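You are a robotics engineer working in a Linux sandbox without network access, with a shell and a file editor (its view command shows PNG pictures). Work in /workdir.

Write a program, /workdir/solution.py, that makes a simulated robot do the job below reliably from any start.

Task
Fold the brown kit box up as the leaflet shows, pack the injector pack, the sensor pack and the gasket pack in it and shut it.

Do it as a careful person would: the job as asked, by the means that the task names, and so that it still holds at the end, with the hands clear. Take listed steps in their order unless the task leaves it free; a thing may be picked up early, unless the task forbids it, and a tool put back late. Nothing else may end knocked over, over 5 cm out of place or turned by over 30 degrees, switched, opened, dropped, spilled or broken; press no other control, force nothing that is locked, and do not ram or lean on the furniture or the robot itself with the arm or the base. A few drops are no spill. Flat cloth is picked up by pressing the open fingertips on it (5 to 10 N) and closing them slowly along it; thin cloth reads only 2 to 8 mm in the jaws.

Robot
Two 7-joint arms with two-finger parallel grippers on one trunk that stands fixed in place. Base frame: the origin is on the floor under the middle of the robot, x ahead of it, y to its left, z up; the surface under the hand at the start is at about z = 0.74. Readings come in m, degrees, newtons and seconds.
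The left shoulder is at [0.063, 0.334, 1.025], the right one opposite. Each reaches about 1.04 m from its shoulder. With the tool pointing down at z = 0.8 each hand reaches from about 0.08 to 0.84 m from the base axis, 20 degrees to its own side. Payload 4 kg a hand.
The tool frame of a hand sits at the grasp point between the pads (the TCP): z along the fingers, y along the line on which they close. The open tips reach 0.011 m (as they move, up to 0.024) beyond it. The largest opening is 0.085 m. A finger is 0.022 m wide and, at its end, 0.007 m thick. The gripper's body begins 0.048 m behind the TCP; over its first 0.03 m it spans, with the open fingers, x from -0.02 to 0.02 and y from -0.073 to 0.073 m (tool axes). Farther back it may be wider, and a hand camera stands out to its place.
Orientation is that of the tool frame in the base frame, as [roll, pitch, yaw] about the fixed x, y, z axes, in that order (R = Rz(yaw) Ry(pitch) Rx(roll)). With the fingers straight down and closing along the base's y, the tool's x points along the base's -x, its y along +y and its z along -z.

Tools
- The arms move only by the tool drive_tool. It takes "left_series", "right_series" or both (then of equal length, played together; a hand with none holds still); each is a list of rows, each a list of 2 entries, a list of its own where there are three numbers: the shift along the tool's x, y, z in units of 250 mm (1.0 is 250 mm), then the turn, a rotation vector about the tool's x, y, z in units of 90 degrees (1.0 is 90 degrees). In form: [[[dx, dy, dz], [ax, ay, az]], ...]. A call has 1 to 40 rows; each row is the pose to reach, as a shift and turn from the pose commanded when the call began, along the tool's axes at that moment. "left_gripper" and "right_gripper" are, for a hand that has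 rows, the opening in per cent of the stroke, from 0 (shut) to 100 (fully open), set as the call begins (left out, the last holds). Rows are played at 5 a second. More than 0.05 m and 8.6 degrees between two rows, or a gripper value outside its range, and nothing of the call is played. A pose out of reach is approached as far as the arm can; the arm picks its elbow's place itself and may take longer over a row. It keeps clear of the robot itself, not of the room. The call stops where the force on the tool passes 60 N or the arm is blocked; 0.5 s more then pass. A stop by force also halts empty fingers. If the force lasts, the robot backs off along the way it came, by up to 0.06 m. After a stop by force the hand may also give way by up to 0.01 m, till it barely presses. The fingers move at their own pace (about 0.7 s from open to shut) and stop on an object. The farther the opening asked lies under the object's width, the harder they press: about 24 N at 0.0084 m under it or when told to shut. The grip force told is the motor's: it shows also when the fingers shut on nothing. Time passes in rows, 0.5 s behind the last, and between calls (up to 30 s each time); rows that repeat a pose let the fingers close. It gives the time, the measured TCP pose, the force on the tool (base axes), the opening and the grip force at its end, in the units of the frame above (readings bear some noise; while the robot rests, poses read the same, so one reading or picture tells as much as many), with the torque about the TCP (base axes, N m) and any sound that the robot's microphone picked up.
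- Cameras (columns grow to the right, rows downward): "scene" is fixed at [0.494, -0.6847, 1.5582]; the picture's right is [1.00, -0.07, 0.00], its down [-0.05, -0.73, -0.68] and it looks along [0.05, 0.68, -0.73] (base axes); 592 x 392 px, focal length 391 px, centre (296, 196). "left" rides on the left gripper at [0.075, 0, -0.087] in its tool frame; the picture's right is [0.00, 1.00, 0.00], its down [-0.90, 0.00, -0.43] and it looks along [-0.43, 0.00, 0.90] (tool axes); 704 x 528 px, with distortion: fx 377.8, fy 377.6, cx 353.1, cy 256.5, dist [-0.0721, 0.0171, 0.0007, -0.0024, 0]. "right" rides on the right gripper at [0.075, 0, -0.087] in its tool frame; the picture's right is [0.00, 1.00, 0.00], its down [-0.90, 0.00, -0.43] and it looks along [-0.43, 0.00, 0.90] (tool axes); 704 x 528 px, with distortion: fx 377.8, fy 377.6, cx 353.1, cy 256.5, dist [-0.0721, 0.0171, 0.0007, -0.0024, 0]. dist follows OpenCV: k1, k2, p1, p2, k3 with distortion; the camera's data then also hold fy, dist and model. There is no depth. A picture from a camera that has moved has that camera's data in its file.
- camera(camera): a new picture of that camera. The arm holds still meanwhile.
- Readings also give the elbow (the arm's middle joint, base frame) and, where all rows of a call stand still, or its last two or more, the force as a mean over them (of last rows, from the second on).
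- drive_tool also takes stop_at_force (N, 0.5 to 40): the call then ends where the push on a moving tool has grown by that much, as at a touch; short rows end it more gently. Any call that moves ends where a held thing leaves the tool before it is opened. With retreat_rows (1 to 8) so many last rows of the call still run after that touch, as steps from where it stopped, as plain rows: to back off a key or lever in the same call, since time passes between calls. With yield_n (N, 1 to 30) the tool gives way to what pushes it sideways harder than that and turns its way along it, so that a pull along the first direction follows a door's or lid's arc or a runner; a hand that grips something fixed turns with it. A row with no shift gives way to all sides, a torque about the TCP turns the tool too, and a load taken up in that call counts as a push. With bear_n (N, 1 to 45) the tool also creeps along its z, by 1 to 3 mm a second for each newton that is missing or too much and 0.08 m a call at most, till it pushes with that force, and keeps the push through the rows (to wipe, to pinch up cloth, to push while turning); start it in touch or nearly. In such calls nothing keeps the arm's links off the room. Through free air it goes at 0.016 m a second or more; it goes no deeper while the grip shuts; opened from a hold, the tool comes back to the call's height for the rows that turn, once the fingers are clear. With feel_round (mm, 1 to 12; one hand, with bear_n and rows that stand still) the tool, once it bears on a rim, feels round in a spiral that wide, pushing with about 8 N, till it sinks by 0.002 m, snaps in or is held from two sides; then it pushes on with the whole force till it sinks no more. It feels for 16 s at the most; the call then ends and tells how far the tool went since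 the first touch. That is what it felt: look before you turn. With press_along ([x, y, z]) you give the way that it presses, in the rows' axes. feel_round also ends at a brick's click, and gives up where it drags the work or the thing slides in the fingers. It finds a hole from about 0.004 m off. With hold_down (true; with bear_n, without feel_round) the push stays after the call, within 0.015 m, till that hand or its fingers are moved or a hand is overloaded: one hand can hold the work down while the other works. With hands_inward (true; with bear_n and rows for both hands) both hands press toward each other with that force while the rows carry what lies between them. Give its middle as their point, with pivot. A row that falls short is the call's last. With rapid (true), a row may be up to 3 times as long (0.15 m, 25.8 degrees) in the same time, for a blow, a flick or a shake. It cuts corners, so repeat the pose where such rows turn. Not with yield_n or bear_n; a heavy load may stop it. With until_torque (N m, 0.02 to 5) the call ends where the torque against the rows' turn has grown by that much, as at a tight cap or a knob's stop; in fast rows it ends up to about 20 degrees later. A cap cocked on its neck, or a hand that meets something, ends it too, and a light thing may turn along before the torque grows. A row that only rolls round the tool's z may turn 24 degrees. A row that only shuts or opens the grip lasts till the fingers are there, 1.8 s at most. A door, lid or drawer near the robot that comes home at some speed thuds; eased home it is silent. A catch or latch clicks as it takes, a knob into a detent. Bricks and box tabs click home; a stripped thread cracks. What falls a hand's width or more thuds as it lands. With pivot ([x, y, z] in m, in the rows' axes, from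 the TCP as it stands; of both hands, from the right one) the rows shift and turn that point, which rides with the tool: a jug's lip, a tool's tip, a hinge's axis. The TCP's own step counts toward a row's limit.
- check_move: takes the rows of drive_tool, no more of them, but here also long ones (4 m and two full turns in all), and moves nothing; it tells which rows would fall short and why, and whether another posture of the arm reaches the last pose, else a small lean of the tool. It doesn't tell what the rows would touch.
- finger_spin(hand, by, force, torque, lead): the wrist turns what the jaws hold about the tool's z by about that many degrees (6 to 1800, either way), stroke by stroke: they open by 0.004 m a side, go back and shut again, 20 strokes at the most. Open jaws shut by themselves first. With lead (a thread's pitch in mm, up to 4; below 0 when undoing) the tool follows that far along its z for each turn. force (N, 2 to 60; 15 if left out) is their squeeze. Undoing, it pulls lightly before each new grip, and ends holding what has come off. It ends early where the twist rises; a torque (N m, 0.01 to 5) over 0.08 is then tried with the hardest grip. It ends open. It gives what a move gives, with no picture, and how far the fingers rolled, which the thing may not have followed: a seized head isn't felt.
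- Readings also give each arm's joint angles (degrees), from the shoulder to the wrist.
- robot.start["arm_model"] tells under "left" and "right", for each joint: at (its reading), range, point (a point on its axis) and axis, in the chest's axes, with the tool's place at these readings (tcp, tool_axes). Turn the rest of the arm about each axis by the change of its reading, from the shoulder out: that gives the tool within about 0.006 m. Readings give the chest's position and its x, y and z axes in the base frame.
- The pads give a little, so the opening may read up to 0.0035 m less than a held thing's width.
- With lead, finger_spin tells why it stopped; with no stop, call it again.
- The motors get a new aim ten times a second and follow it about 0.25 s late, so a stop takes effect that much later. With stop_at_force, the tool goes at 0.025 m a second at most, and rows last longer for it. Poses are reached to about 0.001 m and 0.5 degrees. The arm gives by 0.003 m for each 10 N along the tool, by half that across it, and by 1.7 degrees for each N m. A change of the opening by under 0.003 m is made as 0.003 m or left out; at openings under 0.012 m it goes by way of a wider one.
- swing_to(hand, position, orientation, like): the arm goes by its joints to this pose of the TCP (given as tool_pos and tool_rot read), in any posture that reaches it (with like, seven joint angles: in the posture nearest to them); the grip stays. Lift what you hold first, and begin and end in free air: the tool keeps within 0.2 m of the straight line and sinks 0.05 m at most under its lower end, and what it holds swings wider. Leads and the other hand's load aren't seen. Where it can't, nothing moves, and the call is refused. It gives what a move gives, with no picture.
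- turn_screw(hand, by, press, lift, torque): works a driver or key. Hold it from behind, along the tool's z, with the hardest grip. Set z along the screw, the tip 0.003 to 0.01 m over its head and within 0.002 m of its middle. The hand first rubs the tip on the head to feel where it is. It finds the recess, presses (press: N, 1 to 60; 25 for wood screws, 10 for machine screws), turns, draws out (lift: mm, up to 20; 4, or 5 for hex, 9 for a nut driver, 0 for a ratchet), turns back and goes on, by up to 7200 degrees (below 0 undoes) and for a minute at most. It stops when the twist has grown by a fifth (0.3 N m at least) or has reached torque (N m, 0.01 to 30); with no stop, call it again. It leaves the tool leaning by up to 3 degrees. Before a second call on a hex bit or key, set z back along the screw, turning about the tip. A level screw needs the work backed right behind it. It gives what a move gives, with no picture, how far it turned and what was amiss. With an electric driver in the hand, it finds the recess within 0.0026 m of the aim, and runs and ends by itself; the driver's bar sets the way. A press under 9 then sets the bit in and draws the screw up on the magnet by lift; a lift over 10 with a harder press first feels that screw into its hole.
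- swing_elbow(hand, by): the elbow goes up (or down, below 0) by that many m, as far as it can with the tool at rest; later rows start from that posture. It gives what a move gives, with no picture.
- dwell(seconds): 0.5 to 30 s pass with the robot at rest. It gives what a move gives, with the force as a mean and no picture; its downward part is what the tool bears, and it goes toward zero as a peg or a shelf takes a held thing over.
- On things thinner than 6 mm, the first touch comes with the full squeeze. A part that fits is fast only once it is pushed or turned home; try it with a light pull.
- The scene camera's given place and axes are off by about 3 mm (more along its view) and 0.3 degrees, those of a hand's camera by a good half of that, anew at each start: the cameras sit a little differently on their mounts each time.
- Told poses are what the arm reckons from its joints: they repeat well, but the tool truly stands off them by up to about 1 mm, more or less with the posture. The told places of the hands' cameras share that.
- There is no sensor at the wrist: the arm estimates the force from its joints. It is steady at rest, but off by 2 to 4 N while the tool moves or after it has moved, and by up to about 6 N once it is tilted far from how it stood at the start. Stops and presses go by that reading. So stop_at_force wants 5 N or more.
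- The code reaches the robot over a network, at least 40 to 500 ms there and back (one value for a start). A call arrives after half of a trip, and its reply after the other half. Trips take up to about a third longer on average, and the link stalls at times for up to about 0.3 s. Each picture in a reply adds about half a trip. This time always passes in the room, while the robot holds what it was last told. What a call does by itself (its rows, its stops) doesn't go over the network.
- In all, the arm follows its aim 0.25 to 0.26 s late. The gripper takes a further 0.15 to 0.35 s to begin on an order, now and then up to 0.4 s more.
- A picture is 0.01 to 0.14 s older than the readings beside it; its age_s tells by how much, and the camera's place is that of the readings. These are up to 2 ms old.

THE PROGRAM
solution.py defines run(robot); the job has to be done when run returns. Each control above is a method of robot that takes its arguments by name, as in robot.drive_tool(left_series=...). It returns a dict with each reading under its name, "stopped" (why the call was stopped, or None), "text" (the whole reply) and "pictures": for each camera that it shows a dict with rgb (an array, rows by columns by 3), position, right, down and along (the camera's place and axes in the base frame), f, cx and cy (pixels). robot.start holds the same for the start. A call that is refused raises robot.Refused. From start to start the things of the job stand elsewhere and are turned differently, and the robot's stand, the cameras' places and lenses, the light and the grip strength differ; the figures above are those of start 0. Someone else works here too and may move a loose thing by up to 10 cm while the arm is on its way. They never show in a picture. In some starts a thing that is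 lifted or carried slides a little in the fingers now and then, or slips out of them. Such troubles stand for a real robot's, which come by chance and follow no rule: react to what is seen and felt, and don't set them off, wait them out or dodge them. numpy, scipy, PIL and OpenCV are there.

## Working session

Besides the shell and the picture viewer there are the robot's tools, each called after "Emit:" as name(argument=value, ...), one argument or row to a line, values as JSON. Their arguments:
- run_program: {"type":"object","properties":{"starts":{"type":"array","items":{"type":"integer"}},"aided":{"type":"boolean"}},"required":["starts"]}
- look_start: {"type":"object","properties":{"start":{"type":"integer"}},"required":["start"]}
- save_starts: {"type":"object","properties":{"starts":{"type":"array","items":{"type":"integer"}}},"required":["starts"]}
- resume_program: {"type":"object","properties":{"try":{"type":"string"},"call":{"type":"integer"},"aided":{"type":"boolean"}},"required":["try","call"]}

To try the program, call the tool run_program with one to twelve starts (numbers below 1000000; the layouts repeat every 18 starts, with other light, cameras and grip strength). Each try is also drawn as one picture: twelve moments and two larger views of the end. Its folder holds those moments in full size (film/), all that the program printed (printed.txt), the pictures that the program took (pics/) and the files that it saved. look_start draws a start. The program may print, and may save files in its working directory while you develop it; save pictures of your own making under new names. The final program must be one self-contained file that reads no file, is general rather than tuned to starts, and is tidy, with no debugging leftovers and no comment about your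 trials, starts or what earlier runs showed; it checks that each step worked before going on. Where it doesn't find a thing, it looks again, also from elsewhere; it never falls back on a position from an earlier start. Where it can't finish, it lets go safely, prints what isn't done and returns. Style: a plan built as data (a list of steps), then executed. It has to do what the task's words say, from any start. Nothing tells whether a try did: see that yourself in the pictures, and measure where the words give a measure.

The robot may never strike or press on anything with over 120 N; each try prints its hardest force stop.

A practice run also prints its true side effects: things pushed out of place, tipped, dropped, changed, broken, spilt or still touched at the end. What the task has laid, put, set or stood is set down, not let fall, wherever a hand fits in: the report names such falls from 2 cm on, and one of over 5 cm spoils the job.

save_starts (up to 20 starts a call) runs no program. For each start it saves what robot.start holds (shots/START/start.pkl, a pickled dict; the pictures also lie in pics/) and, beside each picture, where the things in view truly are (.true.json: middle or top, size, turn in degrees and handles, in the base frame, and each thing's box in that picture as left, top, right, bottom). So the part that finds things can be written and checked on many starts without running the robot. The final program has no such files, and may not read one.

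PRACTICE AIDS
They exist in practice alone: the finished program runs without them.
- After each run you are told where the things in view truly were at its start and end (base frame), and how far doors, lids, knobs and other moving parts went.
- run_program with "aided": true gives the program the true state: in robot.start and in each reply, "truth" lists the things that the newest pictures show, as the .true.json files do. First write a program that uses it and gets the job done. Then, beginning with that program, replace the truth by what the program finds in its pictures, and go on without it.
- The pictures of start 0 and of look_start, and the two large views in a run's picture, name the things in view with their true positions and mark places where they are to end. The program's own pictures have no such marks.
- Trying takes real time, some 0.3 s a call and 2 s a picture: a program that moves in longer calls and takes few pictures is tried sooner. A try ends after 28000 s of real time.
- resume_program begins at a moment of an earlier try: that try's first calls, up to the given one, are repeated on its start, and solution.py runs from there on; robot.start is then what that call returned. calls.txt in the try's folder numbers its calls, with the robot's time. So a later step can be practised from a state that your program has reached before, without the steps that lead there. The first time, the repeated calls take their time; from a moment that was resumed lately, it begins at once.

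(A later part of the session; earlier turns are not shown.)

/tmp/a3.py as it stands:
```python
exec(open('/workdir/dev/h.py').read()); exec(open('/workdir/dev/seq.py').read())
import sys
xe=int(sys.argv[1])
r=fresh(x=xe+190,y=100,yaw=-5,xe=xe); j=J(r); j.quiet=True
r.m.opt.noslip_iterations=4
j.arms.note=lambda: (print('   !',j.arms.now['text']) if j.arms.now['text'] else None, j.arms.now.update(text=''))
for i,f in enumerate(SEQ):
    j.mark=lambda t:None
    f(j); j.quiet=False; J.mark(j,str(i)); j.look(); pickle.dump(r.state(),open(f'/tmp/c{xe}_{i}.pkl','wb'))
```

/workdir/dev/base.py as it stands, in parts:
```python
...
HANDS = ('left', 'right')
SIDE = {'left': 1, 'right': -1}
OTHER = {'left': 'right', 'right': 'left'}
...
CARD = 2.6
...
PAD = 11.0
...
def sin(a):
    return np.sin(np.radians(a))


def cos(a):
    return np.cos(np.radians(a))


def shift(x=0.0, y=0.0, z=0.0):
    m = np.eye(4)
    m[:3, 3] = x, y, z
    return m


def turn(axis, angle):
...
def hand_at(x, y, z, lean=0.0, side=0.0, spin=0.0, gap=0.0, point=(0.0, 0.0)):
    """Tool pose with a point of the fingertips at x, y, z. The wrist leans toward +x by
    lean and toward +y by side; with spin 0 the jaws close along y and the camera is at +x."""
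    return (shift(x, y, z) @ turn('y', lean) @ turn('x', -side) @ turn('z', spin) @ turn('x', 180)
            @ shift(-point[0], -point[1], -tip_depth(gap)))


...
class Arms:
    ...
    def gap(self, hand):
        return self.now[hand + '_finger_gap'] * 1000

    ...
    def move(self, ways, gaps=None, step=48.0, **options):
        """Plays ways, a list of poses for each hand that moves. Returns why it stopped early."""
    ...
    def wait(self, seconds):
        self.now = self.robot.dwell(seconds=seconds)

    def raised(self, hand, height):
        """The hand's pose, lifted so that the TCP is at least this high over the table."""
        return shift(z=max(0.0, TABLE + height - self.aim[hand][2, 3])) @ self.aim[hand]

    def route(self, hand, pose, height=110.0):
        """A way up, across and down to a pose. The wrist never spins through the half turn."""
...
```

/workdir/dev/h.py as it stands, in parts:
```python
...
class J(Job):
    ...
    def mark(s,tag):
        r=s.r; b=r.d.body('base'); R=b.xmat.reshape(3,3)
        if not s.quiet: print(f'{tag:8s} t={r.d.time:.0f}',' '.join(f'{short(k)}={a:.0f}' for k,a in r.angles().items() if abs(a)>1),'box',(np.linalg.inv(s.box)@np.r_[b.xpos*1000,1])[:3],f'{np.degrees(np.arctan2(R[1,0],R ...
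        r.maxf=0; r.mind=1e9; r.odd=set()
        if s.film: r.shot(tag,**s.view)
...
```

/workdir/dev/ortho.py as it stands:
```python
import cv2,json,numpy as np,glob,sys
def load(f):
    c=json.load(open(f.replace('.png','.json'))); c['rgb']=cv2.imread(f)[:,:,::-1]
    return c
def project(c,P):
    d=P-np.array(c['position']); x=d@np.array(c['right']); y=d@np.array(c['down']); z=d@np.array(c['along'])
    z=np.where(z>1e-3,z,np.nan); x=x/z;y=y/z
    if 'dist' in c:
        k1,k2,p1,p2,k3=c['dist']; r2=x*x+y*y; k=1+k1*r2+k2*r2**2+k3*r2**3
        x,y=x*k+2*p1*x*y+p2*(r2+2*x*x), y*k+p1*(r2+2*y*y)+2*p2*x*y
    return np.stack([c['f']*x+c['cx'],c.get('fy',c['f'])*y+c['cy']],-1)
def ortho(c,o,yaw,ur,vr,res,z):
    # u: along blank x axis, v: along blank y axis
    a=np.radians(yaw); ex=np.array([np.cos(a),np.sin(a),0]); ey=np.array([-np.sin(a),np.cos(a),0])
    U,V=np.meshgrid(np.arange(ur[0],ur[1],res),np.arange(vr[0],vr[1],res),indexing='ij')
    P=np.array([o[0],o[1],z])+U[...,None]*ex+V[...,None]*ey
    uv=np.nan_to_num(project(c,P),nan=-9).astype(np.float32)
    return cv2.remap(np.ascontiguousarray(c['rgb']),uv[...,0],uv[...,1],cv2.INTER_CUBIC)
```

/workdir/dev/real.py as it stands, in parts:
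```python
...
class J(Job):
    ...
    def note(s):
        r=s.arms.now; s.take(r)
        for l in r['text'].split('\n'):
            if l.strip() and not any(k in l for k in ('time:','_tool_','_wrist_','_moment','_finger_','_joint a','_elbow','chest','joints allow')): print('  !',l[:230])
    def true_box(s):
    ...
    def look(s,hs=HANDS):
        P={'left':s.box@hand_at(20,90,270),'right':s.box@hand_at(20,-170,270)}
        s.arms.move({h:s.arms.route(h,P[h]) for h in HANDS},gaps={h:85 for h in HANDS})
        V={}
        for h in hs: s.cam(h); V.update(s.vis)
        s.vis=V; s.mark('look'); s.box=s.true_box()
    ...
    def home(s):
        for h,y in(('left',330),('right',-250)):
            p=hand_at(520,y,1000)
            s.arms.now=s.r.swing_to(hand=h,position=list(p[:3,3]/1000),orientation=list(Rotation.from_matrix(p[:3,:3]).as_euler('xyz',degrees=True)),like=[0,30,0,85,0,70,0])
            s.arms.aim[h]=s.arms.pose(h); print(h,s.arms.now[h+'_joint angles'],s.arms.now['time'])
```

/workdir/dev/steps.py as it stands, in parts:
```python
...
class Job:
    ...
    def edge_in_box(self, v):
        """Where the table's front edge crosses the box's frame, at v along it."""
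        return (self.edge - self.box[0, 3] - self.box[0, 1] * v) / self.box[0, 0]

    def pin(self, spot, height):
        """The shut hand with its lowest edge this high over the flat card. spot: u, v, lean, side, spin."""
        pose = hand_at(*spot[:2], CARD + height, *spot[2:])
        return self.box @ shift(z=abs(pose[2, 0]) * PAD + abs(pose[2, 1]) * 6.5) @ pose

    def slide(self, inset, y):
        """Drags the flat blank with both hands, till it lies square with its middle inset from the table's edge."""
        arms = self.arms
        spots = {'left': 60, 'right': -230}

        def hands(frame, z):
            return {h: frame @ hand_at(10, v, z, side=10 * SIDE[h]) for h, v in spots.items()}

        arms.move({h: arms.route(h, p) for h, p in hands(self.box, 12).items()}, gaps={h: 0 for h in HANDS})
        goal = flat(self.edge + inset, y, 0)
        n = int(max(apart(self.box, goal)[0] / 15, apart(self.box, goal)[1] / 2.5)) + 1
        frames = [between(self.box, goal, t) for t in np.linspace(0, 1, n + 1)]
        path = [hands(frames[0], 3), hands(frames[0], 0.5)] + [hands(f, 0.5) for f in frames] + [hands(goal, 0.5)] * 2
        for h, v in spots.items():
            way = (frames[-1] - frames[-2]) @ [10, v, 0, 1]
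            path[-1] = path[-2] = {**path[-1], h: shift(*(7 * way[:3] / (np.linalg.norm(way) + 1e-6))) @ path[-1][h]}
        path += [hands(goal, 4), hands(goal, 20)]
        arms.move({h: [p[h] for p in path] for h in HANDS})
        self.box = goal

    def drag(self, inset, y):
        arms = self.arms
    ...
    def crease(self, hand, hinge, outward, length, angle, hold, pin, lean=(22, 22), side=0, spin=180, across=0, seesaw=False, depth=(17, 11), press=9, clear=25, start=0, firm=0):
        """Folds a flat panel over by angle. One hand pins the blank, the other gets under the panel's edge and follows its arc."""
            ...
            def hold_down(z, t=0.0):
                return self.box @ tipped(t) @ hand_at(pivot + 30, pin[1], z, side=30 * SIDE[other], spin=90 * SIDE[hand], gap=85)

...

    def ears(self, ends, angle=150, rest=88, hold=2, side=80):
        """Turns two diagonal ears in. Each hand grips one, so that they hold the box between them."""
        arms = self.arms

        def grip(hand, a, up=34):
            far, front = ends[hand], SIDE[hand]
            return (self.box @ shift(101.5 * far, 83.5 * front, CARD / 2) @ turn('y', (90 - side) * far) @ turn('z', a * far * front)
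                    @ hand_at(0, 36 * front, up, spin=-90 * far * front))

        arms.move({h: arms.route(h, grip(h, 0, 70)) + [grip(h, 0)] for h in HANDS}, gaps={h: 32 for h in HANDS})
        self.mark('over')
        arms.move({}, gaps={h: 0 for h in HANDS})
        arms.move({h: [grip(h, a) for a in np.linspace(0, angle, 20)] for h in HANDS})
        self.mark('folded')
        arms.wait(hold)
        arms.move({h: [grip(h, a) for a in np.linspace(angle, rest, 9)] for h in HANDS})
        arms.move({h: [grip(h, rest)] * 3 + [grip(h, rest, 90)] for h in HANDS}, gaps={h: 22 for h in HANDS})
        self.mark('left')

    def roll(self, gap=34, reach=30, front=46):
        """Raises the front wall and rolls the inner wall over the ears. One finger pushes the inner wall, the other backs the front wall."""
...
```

```bash
cd /workdir; cat >> dev/steps.py <<'E'

    def lift(self, hand, root, tilt, reach, angle, follow, pin):
        """Raises the front or back wall by a panel that stands on its far end."""
        arms, other = self.arms, OTHER[hand]
        sign = SIDE[hand]

        def grip(a, out=0.0):
            slope = tilt + follow * a
            v = 86.5 + root[0] * cos(a) - root[1] * sin(a) + (reach + out) * cos(slope)
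            z = CARD / 2 + root[0] * sin(a) + root[1] * cos(a) + (reach + out) * sin(slope)
            return self.box @ hand_at(0, sign * v, z, side=sign * (90 - slope))

        arms.move({other: arms.route(other, self.pin(pin, 12)) + [self.pin(pin, z) for z in (2, -4, -7)],
                   hand: arms.route(hand, grip(0, 40)) + [grip(0)]}, gaps={hand: 36, other: 0})
        self.mark('over')
        arms.move({}, gaps={hand: 0})
        arms.move({hand: [grip(a) for a in np.linspace(0, angle, 10)]})
        self.mark('lifted')
        arms.wait(2)
        rest = 0.55 * angle
        arms.move({hand: [grip(a) for a in np.linspace(angle, rest, 5)]})
        arms.move({hand: [grip(rest)] * 3 + [grip(rest, 50)]}, gaps={hand: 30})
        arms.move({h: [arms.raised(h, 120)] for h in HANDS})
        self.mark('left')

    def lid_finger(self, back, lid, off=0.0, forward=0.0):
        a = back + lid
        lean = np.interp(a, (40, 90, 180), (45, 35, 20))
        slope = max(a, 90 - lean)
        deep = np.interp(a, (60, 110), (20, 22))
        v = 86.5 + 53.2 * cos(back) + 164.6 * cos(a) + CARD / 2 * sin(a) - deep * cos(slope) + off * sin(slope) - forward
        z = CARD / 2 + 53.2 * sin(back) + 164.6 * sin(a) - CARD / 2 * cos(a) - deep * sin(slope) - off * cos(slope)
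        return self.box @ turn('z', -90) @ hand_at(v, 0, z, lean, point=(-PAD, 0))

    def hold_front(self, z):
        return self.box @ hand_at(0, 83.4, z)

    def close(self, start=22, upto=180):
        arms = self.arms
        arms.move({'left': arms.route('left', self.hold_front(70)) + [self.hold_front(32)],
                   'right': arms.route('right', self.lid_finger(start - 5, 0, 25), 170)}, gaps={'left': 32, 'right': 0})
        arms.move({}, gaps={'left': 0})
        self.mark('set')
        arms.move({'right': [self.lid_finger(start - 5, 0, 8)] + [self.lid_finger(a, 0) for a in np.linspace(start - 5, 90, 14)]})
        self.mark('back')
        if upto == 90:
            arms.wait(4)
            arms.move({'right': [self.lid_finger(a, 0) for a in np.linspace(90, 40, 9)] + [self.lid_finger(40, 0, 30)]})
            arms.move({'left': [self.hold_front(32)] * 3 + [self.hold_front(110)]}, gaps={'left': 32})
            self.mark('left')
            return
        arms.move({'right': [self.lid_finger(90, a) for a in np.linspace(0, 25, 5)]})
        self.mark('lid')
        arms.move({'left': [self.hold_front(32)] * 3 + [self.hold_front(62), self.box @ hand_at(0, 130, 75, side=20)]}, gaps={'left': 32})
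        for aa in ((30, 35, 40, 45, 50), (55, 60, 65), (69, 72, 75), (78, 81, 84), (87, 90), (92,)):
            arms.move({'right': [self.lid_finger(90, a) for a in aa]})
            self.mark('lid')
        arms.wait(4)
        arms.move({'right': [self.lid_finger(90, 90, 5), self.lid_finger(90, 90, 20), self.lid_finger(90, 90, 80)]})
        self.mark('left')
E
cat > dev/seq.py <<'E'
SEQ=[
 lambda j: j.slide(120,150),
 lambda j: j.crease('right',(-101.5,-30),180,53,152,5,(-20,45,10,30),side=20,firm=3,press=11),
 lambda j: j.crease('right',(-96.5,-225),180,45.8,172,4,(10,-175,10,30),side=0,lean=(22,8),depth=(17,8),firm=1),
 lambda j: j.slide(np.interp(j.edge,(300,450),(55,42)),np.interp(j.edge,(300,450),(50,120))),
 lambda j: j.crease('left',(101.5,35),0,53,152,5,(0,-45),side=30,spin=0,seesaw=True,firm=3),
 lambda j: j.crease('right',(96.5,-245),0,45.8,172,4,(0,-180),side=-30,spin=0,seesaw=True,lean=(22,8),depth=(17,8),firm=1),
 lambda j: j.crease('right',(j.edge_in_box(-340)-19,-303),-90,47,174,6,(10,-185,0,30,90),lean=(40,18),depth=(14,8),across=60,spin=90),
 lambda j: j.ears({'left':-1,'right':1},side=88),
 lambda j: j.ears({'left':1,'right':-1},side=88),
 lambda j: j.crease('left',(j.edge_in_box(200)-22,142.7),90,54.5,138,3,(0,105,0,-30,-90),lean=(40,30),depth=(14,11),across=-50,press=13,spin=-90),
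 lambda j: j.drag(150,80),
 lambda j: j.lift('left',(57.5,4.5),73,27,70,0.5,(10,-40,0,-20,-90)),
 lambda j: j.roll(front=40),
 lambda j: j.lift('right',(216.5,0),95,22,42,1,(10,30,0,20,90)),
 lambda j: j.close(22,90),
 lambda j: j.close(48),
]
E
(python /tmp/a3.py 300 > /tmp/o300.txt 2>&1 & python /tmp/a3.py 450 > /tmp/o450.txt 2>&1; wait); grep -v ^lag /tmp/o300.txt | sed 's/F \[[^]]*\] \[[^]]*\]//' | cut -c1-250; grep -v ^lag /tmp/o450.txt | sed 's/F \[[^]]*\] \[[^]]*\]//'| cut -c1-250
```

```text
0        t=6  box [2.  0.1 1.3] -0.9  max 24 d 175 
1        t=23 RS=87 box [4.  0.3 1.3] 1.9  max 20 d 67 
2        t=38 RS=86 RLW=98 box [-1.1 -1.   1.4] 0.7  max 19 d 21 
3        t=44 RS=86 RLW=98 box [1.1 1.8 1.3] 0.3  max 27 d 76 
4        t=65 LS=87 RS=86 RLW=98 box [-5.7  0.5  1.3] 1.1  max 23 d 94 
5        t=84 LS=86 RS=86 LLW=98 RLW=98 box [ 4.5 -0.8  1.4] -2.0  max 33 d 14 
6        t=104 LS=85 RS=84 LF=95 LLW=98 RLW=98 box [1.3 4.  1.4] -0.3  max 25 d 67 
7        t=119 LS=87 RS=87 RFE=83 LBE=82 LF=90 LLW=94 RLW=93 box [-4.9 -0.3  1.3] -0.9  max 34 d 46 
8        t=134 LS=87 RS=87 LFE=83 RFE=74 LBE=73 RBE=83 LF=89 LLW=93 RLW=92 box [0.6 0.  1.3] 0.9  max 43 d 46 
9        t=148 LS=87 RS=87 LFE=83 RFE=74 LBE=73 RBE=83 WT=50 IW=21 LF=89 LLW=93 RLW=92 box [ 0.2 -0.6  1.3] 0.0  max 29 d 17 
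10       t=155 LS=87 RS=85 LFE=82 RFE=74 LBE=73 RBE=82 WT=50 IW=21 LF=89 LLW=93 RLW=92 box [-16.2  -4.5   1.3] -2.2  max 39 d 73 
11       t=169 LS=83 RS=79 LFE=83 RFE=83 LBE=73 RBE=82 FW=35 WT=41 IW=12 LF=89 LLW=93 RLW=92 box [-0.1 -0.5  1.3] 0.0  max 13 d 41 
   !  sound: click
12       t=184 LS=89 RS=89 LFE=90 RFE=90 LBE=73 RBE=82 FW=90 WT=90 IW=90 LF=89 LLW=93 RLW=92 box [ 0.  -0.3  1.3] -0.0  max 18 d 55 
13       t=198 LS=89 RS=89 LFE=90 RFE=90 LBE=73 RBE=82 FW=90 WT=90 IW=90 L=3 LF=89 LLW=93 RLW=92 box [-0.  -0.6  1.5] 0.0  max 13 d 40 
14       t=215 LS=90 RS=89 LFE=90 RFE=90 LBE=73 RBE=82 FW=90 WT=90 IW=90 L=6 LF=95 LLW=93 RLW=92 box [-0.2  0.   1.4] -0.0  max 5 d 127 
15       t=237 LS=90 RS=89 LFE=90 RFE=90 LBE=73 RBE=82 FW=90 WT=90 IW=90 L=6 LF=95 LLW=93 RLW=92 box [-0.  -0.2  1.4] 0.0  max 0 d 39 
0        t=6  box [1.8 0.1 1.3] -0.8  max 25 d 175 
1        t=23 RS=87 box [4.  0.3 1.3] 1.9  max 20 d 67 
2        t=38 RS=86 RLW=98 box [-1.1 -1.   1.3] 0.7  max 17 d 21 
3        t=44 RS=86 RLW=98 box [-1.2 -0.4  1.3] 0.5  max 29 d 76 
4        t=65 LS=87 RS=85 RLW=98 box [-5.7  0.4  1.3] 1.1  max 27 d 81 
5        t=83 LS=86 RS=86 LLW=98 RLW=98 box [ 4.8 -0.6  1.4] -2.1  max 41 d 14 
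6        t=104 LS=84 RS=83 LF=94 LLW=98 RLW=97 box [2.5 7.9 1.4] -0.3  max 25 d 66 
7        t=119 LS=87 RS=87 RFE=83 LBE=81 LF=89 LLW=93 RLW=93 box [-5.6 -0.2  1.3] -0.9  max 32 d 46 
8        t=134 LS=87 RS=87 LFE=83 RFE=74 LBE=72 RBE=83 LF=88 LLW=93 RLW=92 box [ 1.3 -0.1  1.3] 0.8  max 29 d 46 
9        t=148 LS=87 RS=87 LFE=83 RFE=74 LBE=72 RBE=83 WT=50 IW=21 LF=88 LLW=93 RLW=92 box [ 0.5 -0.6  1.3] 0.3  max 27 d 14 
10       t=155 LS=87 RS=85 LFE=82 RFE=74 LBE=72 RBE=82 WT=50 IW=21 LF=88 LLW=93 RLW=92 box [-19.1   9.6   1.3] -2.6  max 34 d 69 
11       t=169 LS=83 RS=79 LFE=83 RFE=83 LBE=72 RBE=82 FW=35 WT=41 IW=12 LF=88 LLW=93 RLW=92 box [-0.1 -0.5  1.3] 0.0  max 13 d 41 
   !  sound: click
12       t=184 LS=89 RS=89 LFE=90 RFE=90 LBE=72 RBE=82 FW=90 WT=90 IW=90 LF=88 LLW=93 RLW=92 box [-0.  -0.3  1.3] -0.0  max 18 d 55 
13       t=198 LS=89 RS=89 LFE=90 RFE=90 LBE=72 RBE=82 FW=90 WT=90 IW=90 L=3 LF=89 LLW=93 RLW=92 box [-0.  -0.6  1.5] 0.0  max 13 d 51 
14       t=215 LS=89 RS=89 LFE=90 RFE=90 LBE=72 RBE=82 FW=90 WT=90 IW=90 L=6 LF=94 LLW=93 RLW=92 box [ 0.  -0.   1.4] 0.0  max 41 d 127 
15       t=237 LS=89 RS=89 LFE=90 RFE=90 LBE=72 RBE=82 FW=90 WT=90 IW=90 L=6 LF=94 LLW=93 RLW=92 box [ 0.  -0.2  1.4] -0.0  max 0 d 39 
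```

```bash
cd /workdir; python - <<'E'
import json,numpy as np,glob
for n in range(18):
    T={}
    for f in sorted(glob.glob(f'shots/{n}/pics/*.true.json')):
        d=json.load(open(f)); d=d if isinstance(d,list) else d.get('things',d.get('truth',d))
        for t in d: T[t['name']]=t
    if n==0: print([k for k in T if 'kit box' not in k]); print(T['brown kit box']); print([T[k] for k in T if 'kit box' not in k])
    print(n,' | '.join(f"{k[:6]} {T[k]['centre'][0]*1000:.0f},{T[k]['centre'][1]*1000:.0f},{T[k].get('yaw',0):.0f}" for k in sorted(T) if 'centre' in T[k] and ('kit box ' not in k)))
E
cat dev/geo.py | head -40; cat dev/poses.json | head -c 1500
```

```text
['injector pack', 'sensor pack', 'gasket pack']
{'name': 'brown kit box', 'centre': [0.599, 0.087, 0.741], 'size': [0.203, 0.173, 0.003], 'yaw': 169.0, 'tilt': 0, 'foot_top_z': [0.74, 0.743], 'box': [273, 169, 350, 219]}
[{'name': 'injector pack', 'centre': [0.742, 0.354, 0.753], 'size': [0.09, 0.04, 0.027], 'yaw': 3.0, 'tilt': 0, 'foot_top_z': [0.74, 0.767], 'box': [334, 123, 363, 138]}, {'name': 'sensor pack', 'centre': [0.564, 0.455, 0.753], 'size': [0.065, 0.048, 0.026], 'yaw': 111.0, 'tilt': 0, 'foot_top_z': [0.74, 0.766], 'box': [283, 105, 303, 124]}, {'name': 'gasket pack', 'centre': [0.533, -0.337, 0.75], 'size': [0.075, 0.052, 0.02], 'yaw': -41.0, 'tilt': 0, 'foot_top_z': [0.74, 0.76], 'box': [280, 315, 323, 358]}]
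0 brown  599,87,169 | gasket 533,-337,-41 | inject 742,354,3 | sensor 564,455,111
1 brown  553,173,179 | gasket 441,-297,-51 | inject 643,427,21 | sensor 450,482,43
2 brown  482,-12,172 | gasket 682,-446,-115 | inject 635,380,-179 | sensor 482,262,-149
3 brown  572,78,178 | gasket 504,-470,150 | inject 804,256,174 | sensor 506,350,143
4 brown  490,54,-171 | gasket 506,-424,-170 | inject 664,347,-114 | sensor 432,339,-147
5 brown  507,190,157 | gasket 550,-204,-3 | inject 786,464,29 | sensor 483,517,86
6 brown  467,52,167 | gasket 685,-358,-87 | inject 553,497,-61 | sensor 495,363,-49
7 brown  652,139,155 | gasket 678,-451,-79 | inject 673,398,2 | sensor 688,514,125
8 brown  655,26,168 | gasket 591,-417,-17 | inject 696,293,118 | sensor 503,254,41
9 brown  568,148,172 | gasket 579,-333,-49 | inject 761,376,131 | sensor 475,437,146
10 brown  569,60,-177 | gasket 678,-412,-141 | inject 703,377,29 | sensor 554,410,-2
11 brown  519,151,-173 | gasket 546,-255,21 | inject 556,439,79 | sensor 426,406,67
12 brown  624,131,176 | gasket 825,-277,-11 | inject 844,421,-167 | sensor 659,431,-175
13 brown  514,23,-180 | gasket 668,-435,-153 | inject 642,372,-21 | sensor 492,326,121
14 brown  514,23,163 | gasket 623,-529,-31 | inject 661,278,102 | sensor 422,330,-122
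15 brown  594,-7,170 | gasket 762,-393,130 | inject 678,300,11 | sensor 579,276,84
16 brown  621,118,161 | gasket 649,-419,96 | inject 747,383,-87 | sensor 535,399,-93
17 brown  584,78,174 | gasket 516,-369,131 | inject 758,408,119 | sensor 477,366,114
import json,numpy as np,sys,cv2
sys.path.insert(0,'dev')
from ortho import *
POSE={}
ims=[]
for s in range(18):
    T={}
    for c in ['scene','left','right']:
        for t in json.load(open(f'shots/{s}/pics/000_{c}.true.json'))['things']: T[t['name']]=t
    b=T['brown kit box']; o=np.array(b['centre'][:2])
    POSE[s]=[*o,b['yaw']-180]
    acc=None
    for c in ['scene','left','right']:
        cam=load(f'shots/{s}/pics/000_{c}.png')
        im=ortho(cam,(0,0),0,(0.25,1.15),(-0.65,0.65),0.004,0.74)
        if acc is None: acc=im.copy(); sc=im.copy()
        else:
            m=(im.max(2)>70)
            acc[m]=im[m]
    acc=acc[::-1,::-1].copy()
    cv2.putText(acc,str(s),(5,20),0,0.7,(255,255,0),2)
    for x in (0.4,0.6,0.8,1.0):
        r=int((1.15-x)/0.004); cv2.line(acc,(0,r),(8,r),(255,0,0),2)
    ims.append(acc)
json.dump(POSE,open('dev/poses.json','w'))
M=np.vstack([np.hstack(ims[i*5:i*5+5]+[np.zeros_like(ims[0])]*(5-len(ims[i*5:i*5+5]))) for i in range(4)])
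cv2.imwrite('/tmp/lay.png',M[:,:,::-1]); print(M.shape)
for s in POSE: print(s,POSE[s])
print([k for k in T])
{"0": [0.599, 0.087, -11.0], "1": [0.553, 0.173, -1.0], "2": [0.482, -0.012, -8.0], "3": [0.572, 0.078, -2.0], "4": [0.49, 0.054, -351.0], "5": [0.507, 0.19, -23.0], "6": [0.467, 0.052, -13.0], "7": [0.652, 0.139, -25.0], "8": [0.655, 0.026, -12.0], "9": [0.568, 0.148, -8.0], "10": [0.569, 0.06, -357.0], "11": [0.519, 0.151, -353.0], "12": [0.624, 0.131, -4.0], "13": [0.514, 0.023, -360.0], "14": [0.514, 0.023, -17.0], "15": [0.594, -0.007, -10.0], "16": [0.621, 0.118, -19.0], "17": [0.584, 0.078, -6.0]}
```

```bash
cd /workdir; sed -i "s/if l.strip() and not any(k in l for k in ('time:',/if l.strip() and not any(k in l for k in ('mean force','time:',/" dev/real.py
cat dev/base.py dev/steps.py dev/real.py dev/seq.py - > solution.py <<'E'
def run(robot):
    j=J(robot,352); j.home(); j.look()
    for i,f in enumerate(SEQ[:13]):
        print('== step',i); f(j); j.look()
E
```

```text
(no output)
```

Emit:
run_program(
  starts=[10],
  aided=true,
)

```text
start 10: the program crashed; ended at 207 s after 80 calls; force stops 0; side effects: kit box left dust is still touched; kit box left back ear is still touched; picture: runs/018_start10/film.png
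truly, at the start (base frame, m): brown kit box middle [0.569, 0.06, 0.741], turned -177.0 degrees; injector pack middle [0.703, 0.377, 0.753], turned 29.0 degrees; brown kit box inside top [0.569, 0.058, 0.743], turned -177.0 degrees; sensor pack middle [0.554, 0.41, 0.753], turned -2.0 degrees; gasket pack middle [0.678, -0.412, 0.75], turned -141.0 degrees; brown kit box inner wall middle [0.56, 0.232, 0.741], turned to -0.0 degrees (shut 90.0, open 0.0); brown kit box wall top middle [0.562, 0.203, 0.741], turned to -0.0 degrees (shut 90.0, open 0.0); brown kit box front wall middle [0.563, 0.173, 0.741], turned to -0.0 degrees (shut 90.0, open 0.0); brown kit box right front ear middle [0.435, 0.166, 0.741], turned to -0.0 degrees (shut 90.0, open 0.0); brown kit box right lid wing middle [0.462, -0.17, 0.741], turned to 0.0 degrees (shut 90.0, open 0.0); brown kit box right back ear middle [0.446, -0.059, 0.741], turned to 0.0 degrees (shut 90.0, open 0.0); brown kit box left front ear middle [0.691, 0.179, 0.741], turned to -0.0 degrees (shut 90.0, open 0.0); brown kit box lid middle [0.58, -0.161, 0.741], turned to 0.0 degrees (shut 90.0, open 0.0); brown kit box back wall middle [0.574, -0.053, 0.741], turned to -0.0 degrees (shut 90.0, open 0.0); brown kit box lid flap middle [0.585, -0.264, 0.741], turned to 0.0 degrees (shut 90.0, open 0.0); brown kit box right side middle [0.441, 0.054, 0.741], turned to 0.0 degrees (shut 90.0, open 0.0)
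truly, at the end (base frame, m): brown kit box middle [0.171, 0.285, 0.094], turned 6.0 degrees; injector pack middle [0.703, 0.377, 0.753], turned 29.0 degrees; brown kit box inside top [0.171, 0.283, 0.093], turned 6.0 degrees; sensor pack middle [0.554, 0.41, 0.753], turned -2.0 degrees; gasket pack middle [0.678, -0.412, 0.75], turned -141.0 degrees
truly, parts that move: brown kit box inner wall turns from 90 (shut) to 0 (open) degrees: -0 at the start, -0 to -0 on the way, -0 at the end; brown kit box wall top turns from 90 (shut) to 0 (open) degrees: -0 at the start, -0 to -0 on the way, -0 at the end; brown kit box front wall turns from 90 (shut) to 0 (open) degrees: -0 at the start, -0 to 0.3 on the way, 0 at the end; brown kit box right front ear turns from 90 (shut) to 0 (open) degrees: -0 at the start, -53.3 to -0 on the way, -19.7 at the end; brown kit box right lid wing turns from 90 (shut) to 0 (open) degrees: 0 at the start, 0 to 0.3 on the way, 0.3 at the end; brown kit box right back ear turns from 90 (shut) to 0 (open) degrees: 0 at the start, -53.3 to 0 on the way, -25.3 at the end; brown kit box left front ear turns from 90 (shut) to 0 (open) degrees: -0 at the start, -45.4 to -0 on the way, -13.5 at the end; brown kit box lid turns from 90 (shut) to 0 (open) degrees: 0 at the start, -0.3 to 0.1 on the way, 0 at the end
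] 0.0 tilt 0 l[-3  7 16] r[ 0 -1  0]
folded t=146 LBE=-26 LFE=-23 LLW=101 LS=89 LF=172 RBE=-25 RS=78 box [ 1. -0.] 0.3 tilt 0 l[-1  6 15] r[ 0 -4  8]
left   t=156 LBE=-26 LFE=-23 LLW=101 LS=89 LF=102 RBE=-25 RS=78 box [0. 0.] 0.3 tilt 0
look   t=160 LBE=-26 LFE=-23 LLW=101 LS=89 LF=102 RFE=-25 box [0. 0.] 0.7 tilt 0
== step 7
over   t=165 LBE=-15 LLW=101 LS=73 LF=102 RFE=-24 RS=59 box [2. 1.] -1.0 tilt 0 l[-11   4  12] r[ 7 -4 16]
folded t=171 LBE=-8 LFE=-12 LLW=101 LS=65 RFE=-26 RS=72 box [-42.9   3.7] 15.9 tilt 0 l[0 2 0] r[1 0 3]
left   t=178 LBE=-13 LFE=-14 LLW=101 LS=71 RFE=-26 RS=72 box [-42.9   3.7] 16.2 tilt 0
look   t=182 LBE=-13 LFE=-14 LLW=101 LS=71 LF=102 RBE=-25 box [-42.9   3.7] 16.0 tilt 0
== step 8
over   t=186 LFE=-7 LS=58 LF=102 RBE=-25 RS=72 box [-13.   12.3] -6.5 tilt 0 l[ 5  0 12] r[-1  0  1]
folded t=192 LBE=-13 LFE=-12 LS=63 RBE=-25 RFE=-20 RS=72 box [-37.8  -7.3] -12.8 tilt 1 l[1 1 1] r[ 1 -1  0]
  ! heard: thud
left   t=199  box [-111.8  130.4] -181.0 tilt 124
  ! heard: thud
look   t=202  box [-130.7  253.3] -191.0 tilt 154
== step 9
  ! right hand out of reach, approached as far as the arm can: row 5 (row 5: the arm would meet the other arm; short by 0.026 m and 5.0 degrees)
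Traceback (most recent call last):
  File "solution.py", line 445, in run
    print('== step',i); f(j); j.look()
                        ~^^^
  File "solution.py", line 434, in <lambda>
    lambda j: j.crease('left',(j.edge_in_box(200)-22,142.7),90,54.5,138,3,(0,105,0,-30,-90),lean=(40,30),depth=(14,11),across=-50,press=13,spin=-90),
              ~~~~~~~~^^^^^^^^^^^^^^^^^^^^^^^^^^^^^^^^^^^^^^^^^^^^^^^^^^^^^^^^^^^^^^^^^^^^^^^^^^^^^^^^^^^^^^^^^^^^^^^^^^^^^^^^^^^^^^^^^^^^^^^^^^^^^^
  File "solution.py", line 248, in crease
    arms.move({other: arms.route(other, hold_down(12)) + [hold_down(2), hold_down(-press / 2), hold_down(-press)],
    ~~~~~~~~~^^^^^^^^^^^^^^^^^^^^^^^^^^^^^^^^^^^^^^^^^^^^^^^^^^^^^^^^^^^^^^^^^^^^^^^^^^^^^^^^^^^^^^^^^^^^^^^^^^^^^
  File "solution.py", line 125, in move
    raise Failed('a pose was out of reach')
<run_path>.Failed: a pose was out of reach
```

```bash
cd /workdir; head -62 runs/018_start10/printed.txt | cut -c1-170
```

```text
left [-3.9, 22.1, -5.4, 83.0, 1.9, 75.0, -1.5] 8.7
right [9.7, 22.9, 0.1, 81.7, -0.1, 75.5, -9.4] 17.1
look   t=19  box [0. 0.] 0.0 tilt 0
== step 0
look   t=29  box [ 9. -6.] 1.0 tilt 0
== step 1
set    t=33  box [ 0. -0.] 0.1 tilt 0 l[-5  4 20] r[2 1 0]
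folded t=37 RBE=-10 RFE=-10 RS=140 box [ 5.  -0.1] 1.3 tilt 0 l[ 0  2 19] r[-8 -2 11]
lag [ 3.4  0.6 -3.8]
firm   t=38 RBE=-22 RFE=-22 RS=145 box [ 5.  -0.1] 1.3 tilt 0 l[ 0  2 19] r[-11  -4  14]
lag [ 1.2  0.3 -1.5]
firm   t=39 RBE=-30 RFE=-30 RS=148 box [ 6.  -0.1] 1.5 tilt 0 l[ 1  2 19] r[-11  -4  14]
lag [-0.6 -0.1 -0.1]
left   t=47 RBE=-25 RFE=-25 RS=89 box [4.  0.9] 1.8 tilt 0
look   t=50 RBE=-25 RFE=-25 RS=89 box [4.  0.9] 2.0 tilt 0
== step 2
set    t=56 RBE=-25 RS=89 box [ 1.  -0.1] -0.5 tilt 0 l[-2  5 14] r[1 2 1]
folded t=61 RBE=-25 RFE=-25 RS=89 box [ 6.  -0.3] 1.5 tilt 0 l[ 4  2 11] r[ 2 -1  1]
lag [-0.8 -0.1  1.2]
firm   t=61 RBE=-25 RFE=-25 RS=89 box [ 6.  -0.3] 1.5 tilt 0 l[ 4  3 11] r[ 2 -1  2]
left   t=69 RBE=-25 RFE=-25 RS=89 box [ 3.  -0.2] 1.2 tilt 0
look   t=72 RBE=-25 RFE=-25 RS=89 box [ 3.  -0.2] 1.0 tilt 0
== step 3
look   t=82 RBE=-25 RFE=-25 RS=89 box [8.5 3.7] 1.0 tilt 0
== step 4
set    t=90 LS=36 RBE=-25 RFE=-25 RS=78 box [-2.  1.] 1.0 tilt 0 l[11  2  0] r[-4 -1 26]
folded t=94 LBE=-7 LFE=-7 LS=139 RBE=-25 RFE=-25 RS=78 box [-2.  1.] 1.0 tilt 0 l[ 7  3 10] r[-4 -1 26]
lag [-5.9 -1.5 -5.9]
firm   t=94 LBE=-19 LFE=-19 LS=144 RBE=-25 RFE=-25 RS=78 box [-2.  1.] 1.0 tilt 0 l[11  4 14] r[-4 -1 27]
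lag [-3.2 -1.7 -3.5]
firm   t=95 LBE=-32 LFE=-32 LS=148 RBE=-25 RFE=-25 RS=78 box [-2.  1.] 1.0 tilt 0 l[13  6 17] r[-4 -1 26]
lag [-1.7 -1.5 -1. ]
firm   t=96 LBE=-49 LFE=-45 LS=152 RBE=-25 RFE=-25 RS=78 box [-2.  1.] 1.0 tilt 0 l[14  8 15] r[-4 -1 27]
  ! stopped in row 10 (right hand): the held thing left the tool; the commanded pose is now the measured one
left   t=105 LBE=-26 LFE=-23 LS=90 RBE=-25 RFE=-25 RS=78 box [-2.  0.] 0.7 tilt 0
look   t=109 LBE=-26 LFE=-23 LS=90 RBE=-25 RFE=-25 RS=78 box [-2.  0.] 0.7 tilt 0
== step 5
set    t=118 LBE=-26 LLW=47 LS=90 RBE=-25 RFE=-25 RS=78 box [ 3.9 -2.1] -1.4 tilt 0 l[-4  2 18] r[ 5 -2  0]
folded t=122 LBE=-26 LLW=172 LS=90 RBE=-25 RFE=-25 RS=78 box [ 3.9 -2.1] -1.4 tilt 0 l[-3  1 17] r[3 0 5]
lag [-1.2  0.1 -2.2]
firm   t=123 LBE=-26 LLW=172 LS=90 RBE=-25 RFE=-25 RS=78 box [ 3.9 -2.1] -1.4 tilt 0 l[-3  1 18] r[3 0 8]
  ! stopped in row 10 (left hand): the held thing left the tool; the commanded pose is now the measured one
left   t=131 LBE=-26 LLW=101 LS=90 RBE=-25 RFE=-25 RS=78 box [ 4.  -0.1] -1.4 tilt 0
look   t=135 LBE=-26 LFE=-23 LLW=101 LS=90 RFE=-25 RS=78 box [ 4.  -0.1] -1.4 tilt 0
== step 6
set    t=141 LBE=-26 LFE=-23 LLW=101 LS=90 RBE=-25 RS=78 box [-0. -1.] 0.0 tilt 0 l[-3  7 16] r[ 0 -1  0]
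folded t=146 LBE=-26 LFE=-23 LLW=101 LS=89 LF=172 RBE=-25 RS=78 box [ 1. -0.] 0.3 tilt 0 l[-1  6 15] r[ 0 -4  8]
left   t=156 LBE=-26 LFE=-23 LLW=101 LS=89 LF=102 RBE=-25 RS=78 box [0. 0.] 0.3 tilt 0
look   t=160 LBE=-26 LFE=-23 LLW=101 LS=89 LF=102 RFE=-25 box [0. 0.] 0.7 tilt 0
== step 7
over   t=165 LBE=-15 LLW=101 LS=73 LF=102 RFE=-24 RS=59 box [2. 1.] -1.0 tilt 0 l[-11   4  12] r[ 7 -4 16]
folded t=171 LBE=-8 LFE=-12 LLW=101 LS=65 RFE=-26 RS=72 box [-42.9   3.7] 15.9 tilt 0 l[0 2 0] r[1 0 3]
left   t=178 LBE=-13 LFE=-14 LLW=101 LS=71 RFE=-26 RS=72 box [-42.9   3.7] 16.2 tilt 0
look   t=182 LBE=-13 LFE=-14 LLW=101 LS=71 LF=102 RBE=-25 box [-42.9   3.7] 16.0 tilt 0
== step 8
over   t=186 LFE=-7 LS=58 LF=102 RBE=-25 RS=72 box [-13.   12.3] -6.5 tilt 0 l[ 5  0 12] r[-1  0  1]
folded t=192 LBE=-13 LFE=-12 LS=63 RBE=-25 RFE=-20 RS=72 box [-37.8  -7.3] -12.8 tilt 1 l[1 1 1] r[ 1 -1  0]
  ! heard: thud
left   t=199  box [-111.8  130.4] -181.0 tilt 124
  ! heard: thud
look   t=202  box [-130.7  253.3] -191.0 tilt 154
== step 9
```

View /workdir/runs/018_start10/film.png

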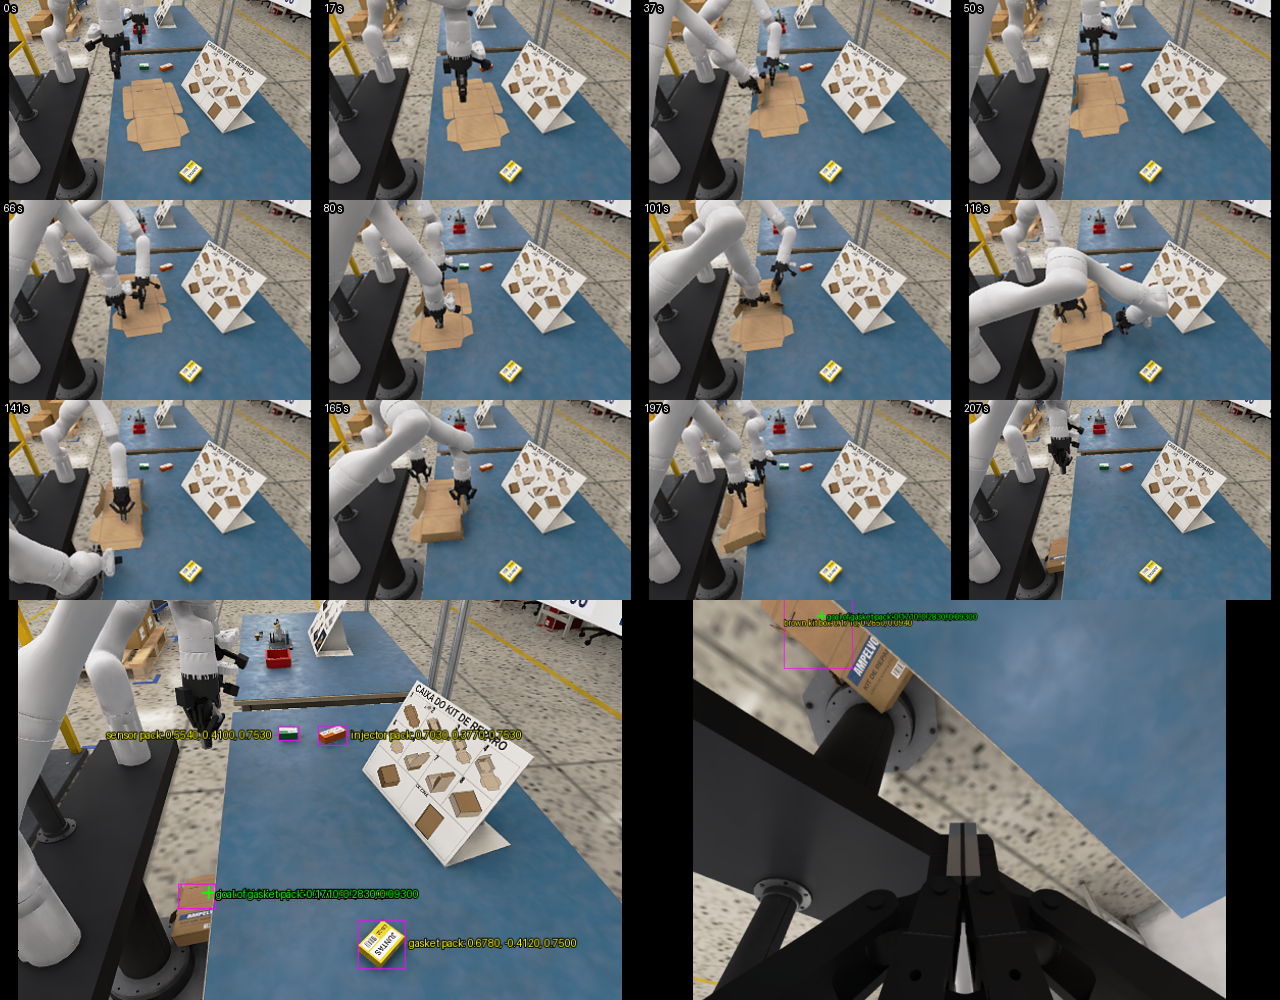

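```bash
cd /workdir; python - <<'E'
s=open('dev/steps.py').read()
s=s.replace("spots = {'left': 60, 'right': -230}","spots = {'left': 30, 'right': -230}")
old=s[s.index("        path = [hands(frames[0], 3)"):s.index("        arms.move({h: [p[h] for p in path] for h in HANDS})")]
new='''        path = [hands(frames[0], 3), hands(frames[0], 0.5)]
        for t, frame in zip(np.linspace(0, 1, n + 1), frames):
            path.append(hands(frame, 0.5))
            for h, v in spots.items():
                way = ((goal - self.box) @ [10, v, 0, 1])[:3]
                far = np.linalg.norm(way) + 1e-6
                path[-1][h] = shift(*(t * way / far * min(4 + 0.09 * far, 16, far))) @ path[-1][h]
        path += [path[-1]] + [{h: shift(z=z) @ p for h, p in path[-1].items()} for z in (4, 20)]
'''
s=s.replace(old,new)
s=s.replace("def ears(self, ends, angle=150, rest=88, hold=2, side=80):","def ears(self, ends, angle=155, rest=90, hold=3, side=89, start=-20):")
s=s.replace("arms.move({h: arms.route(h, grip(h, 0, 70)) + [grip(h, 0)] for h in HANDS}, gaps={h: 32 for h in HANDS})","arms.move({h: arms.route(h, grip(h, start, 70)) + [grip(h, start)] for h in HANDS}, gaps={h: 44 for h in HANDS})")
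s=s.replace("np.linspace(0, angle, 20)] for h in HANDS})","np.linspace(start, angle, 23)] for h in HANDS})")
s=s.replace("""        arms.move({}, gaps={h: 0 for h in HANDS})
        arms.move({h: [grip(h, a)""","""        arms.move({}, gaps={h: 0 for h in HANDS})
        self.mark('shut'); print('gaps', arms.gap('left'), arms.gap('right'))
        arms.move({h: [grip(h, a)""")
open('dev/steps.py','w').write(s)
E
cat > dev/seq.py <<'E'
SEQ=[
 lambda j: j.slide(45,120),
 lambda j: j.crease('left',(101.5,35),0,53,149,5,(0,-45),side=30,spin=0,seesaw=True,firm=3),
 lambda j: j.crease('right',(96.5,-245),0,45.8,168,3,(0,-180),side=-30,spin=0,seesaw=True,lean=(22,8),depth=(17,8)),
 lambda j: j.slide(120,150),
 lambda j: j.crease('right',(-101.5,-30),180,53,151,5,(-20,45,10,30),side=20,firm=3,press=11),
 lambda j: j.crease('right',(-96.5,-225),180,45.8,170,3,(10,-175,10,30),side=0,lean=(22,8),depth=(17,8)),
 lambda j: j.ears({'left':-1,'right':1}),
 lambda j: j.ears({'left':1,'right':-1}),
 lambda j: j.slide(55,70),
 lambda j: j.crease('right',(j.edge_in_box(-340)-19,-303),-90,47,174,6,(10,-185,0,30,90),lean=(40,18),depth=(14,8),across=60,spin=90),
 lambda j: j.crease('left',(j.edge_in_box(200)-22,142.7),90,54.5,138,3,(0,105,0,-30,-90),lean=(40,30),depth=(14,11),across=-50,press=13,spin=-90),
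 lambda j: j.slide(150,80),
 lambda j: j.lift('left',(57.5,4.5),73,27,70,0.5,(10,-40,0,-20,-90)),
 lambda j: j.roll(front=40),
 lambda j: j.lift('right',(216.5,0),95,22,42,1,(10,30,0,20,90)),
 lambda j: j.close(22,90),
 lambda j: j.close(48),
]
E
sed -i 's/for i,f in enumerate(SEQ):/for i,f in enumerate(SEQ[:14]):/' /tmp/a3.py
(python /tmp/a3.py 300 > /tmp/o300.txt 2>&1 & python /tmp/a3.py 450 > /tmp/o450.txt 2>&1; wait); grep -v ^lag /tmp/o300.txt | sed 's/F \[[^]]*\] \[[^]]*\]//' | cut -c1-250; grep -v ^lag /tmp/o450.txt | sed 's/F \[[^]]*\] \[[^]]*\]//'| grep '!' | cut -c1-250
cat dev/base.py dev/steps.py dev/real.py dev/seq.py - > solution.py <<'E'
def run(robot):
    j=J(robot,352); j.home(); j.look()
    for i,f in enumerate(SEQ[:11]):
        print('== step',i); f(j); j.look()
E
```

```text
0        t=6  box [-9.4  1.7  1.3] -0.4  max 27 d 146 
   ! force at row 1
1        t=27 LS=82 box [-12.   -3.6   1.3] 2.3  max 60 d 70 {'right foll a~left side'}
2        t=44 LS=81 LLW=93 box [ 4.3 -0.2  1.4] -1.8  max 48 d 14 
3        t=50 LS=81 LLW=92 box [8.8 2.7 1.3] -0.4  max 36 d 30 
4        t=68 LS=80 RS=86 LLW=92 box [3.9 0.4 1.3] 1.6  max 25 d 66 
5        t=81 LS=80 RS=86 LLW=92 RLW=92 box [-0.8 -0.6  1.4] 0.4  max 37 d 24 
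gaps 1.912593224472083 1.8028995821414036
6        t=98 LS=82 RS=84 RFE=86 LBE=86 LLW=89 RLW=88 box [-3.1  0.2  1.3] 1.0  max 27 d 37 
gaps 1.3848131735103184 0.8665003597206624
7        t=115 LS=82 RS=86 LFE=86 RFE=79 LBE=78 RBE=86 LLW=87 RLW=87 box [-1.3 -0.1  1.4] 0.6  max 45 d 40 
8        t=120 LS=81 RS=86 LFE=86 RFE=79 LBE=78 RBE=85 LLW=87 RLW=87 box [-6.2 -6.1  1.3] 0.5  max 36 d 71 
9        t=138 LS=78 RS=84 LFE=86 RFE=79 LBE=78 RBE=85 LF=95 LLW=87 RLW=87 box [1.7 5.  1.4] -0.5  max 26 d 67 
10       t=152 LS=78 RS=84 LFE=86 RFE=79 LBE=78 RBE=85 WT=51 IW=22 LF=95 LLW=87 RLW=87 box [ 0.2 -0.7  1.3] -0.0  max 29 d 16 
11       t=159 LS=78 RS=84 LFE=86 RFE=79 LBE=78 RBE=85 WT=51 IW=22 LF=94 LLW=87 RLW=87 box [9.2 1.1 1.3] -0.4  max 35 d -6 
12       t=173 LS=78 RS=81 LFE=86 RFE=85 LBE=78 RBE=85 FW=35 WT=41 IW=12 LF=94 LLW=87 RLW=87 box [-0.1 -0.5  1.3] 0.1  max 13 d 40 
   ! force at row 3
   !  sound: click
13       t=188 LS=89 RS=89 LFE=90 RFE=90 LBE=78 RBE=85 FW=90 WT=90 IW=90 LF=94 LLW=87 RLW=87 box [ 0.2 -3.3  1.3] -0.1  max 62 d 55 
   ! force at row 1
   ! right out of reach row 16 by 241 mm 39 deg q=[ 33.  95. -18.   2.  19. 117.  91.]
   ! right out of reach row 0 by 242 mm 38 deg q=[ 31.  93. -13.   2.  14. 117.  88.]
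   ! right out of reach row 22 by 136 mm 21 deg q=[  25.   75.  124.    2. -127.   88. -112.]
   ! right out of reach row 4 by 52 mm 9 deg q=[  33.   81.  117.    2. -119.   96.  -71.]
   ! force at row 3
   !  sound: click
```

```bash
cd /workdir; sed -i "s/hand_at(pivot + 30, pin\[1\], z/hand_at(min(pivot + 30, -25), pin[1], z/" dev/steps.py; sed -i 's/j.slide(45,120)/j.slide(48,120)/' dev/seq.py
cat dev/base.py dev/steps.py dev/real.py dev/seq.py - > solution.py <<'E'
def run(robot):
    j=J(robot,352); j.home(); j.look()
    for i,f in enumerate(SEQ[:11]):
        print('== step',i); f(j); j.look()
E
cat /tmp/o450.txt | grep -v ^lag | cut -c1-200 | head -12
```

```text
0        t=6  box [-10.    1.7   1.3] -0.2 F [0. 0. 0.] [0. 0. 0.] max 26 d 146 
   ! force at row 1
1        t=27 LS=81 box [-17.7  -5.8   1.3] 3.5 F [0. 0. 0.] [0. 0. 0.] max 61 d 70 {'right foll a~left side'}
2        t=44 LS=81 LLW=93 box [ 4.2 -0.1  1.4] -1.8 F [0. 0. 0.] [0. 0. 0.] max 45 d 11 
3        t=51 LS=81 LLW=92 box [9.3 2.8 1.3] -0.3 F [0. 0. 0.] [0. 0. 0.] max 35 d 29 
4        t=68 LS=80 RS=86 LLW=92 box [3.8 0.3 1.3] 1.5 F [0. 0. 0.] [0. 0. 0.] max 25 d 66 
5        t=81 LS=80 RS=86 LLW=92 RLW=92 box [-0.7 -0.6  1.3] 0.4 F [0. 0. 0.] [0. 0. 0.] max 31 d 24 
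   ! right out of reach row 16 by 241 mm 39 deg q=[ 33.  95. -18.   2.  19. 117.  91.]
   ! right out of reach row 0 by 242 mm 38 deg q=[ 31.  93. -13.   2.  14. 117.  88.]
gaps 0.4718811467600119 1.6688069473952751
   ! right out of reach row 22 by 136 mm 21 deg q=[  25.   75.  124.    2. -127.   88. -112.]
   ! right out of reach row 4 by 52 mm 9 deg q=[  33.   81.  117.    2. -119.   96.  -71.]
```

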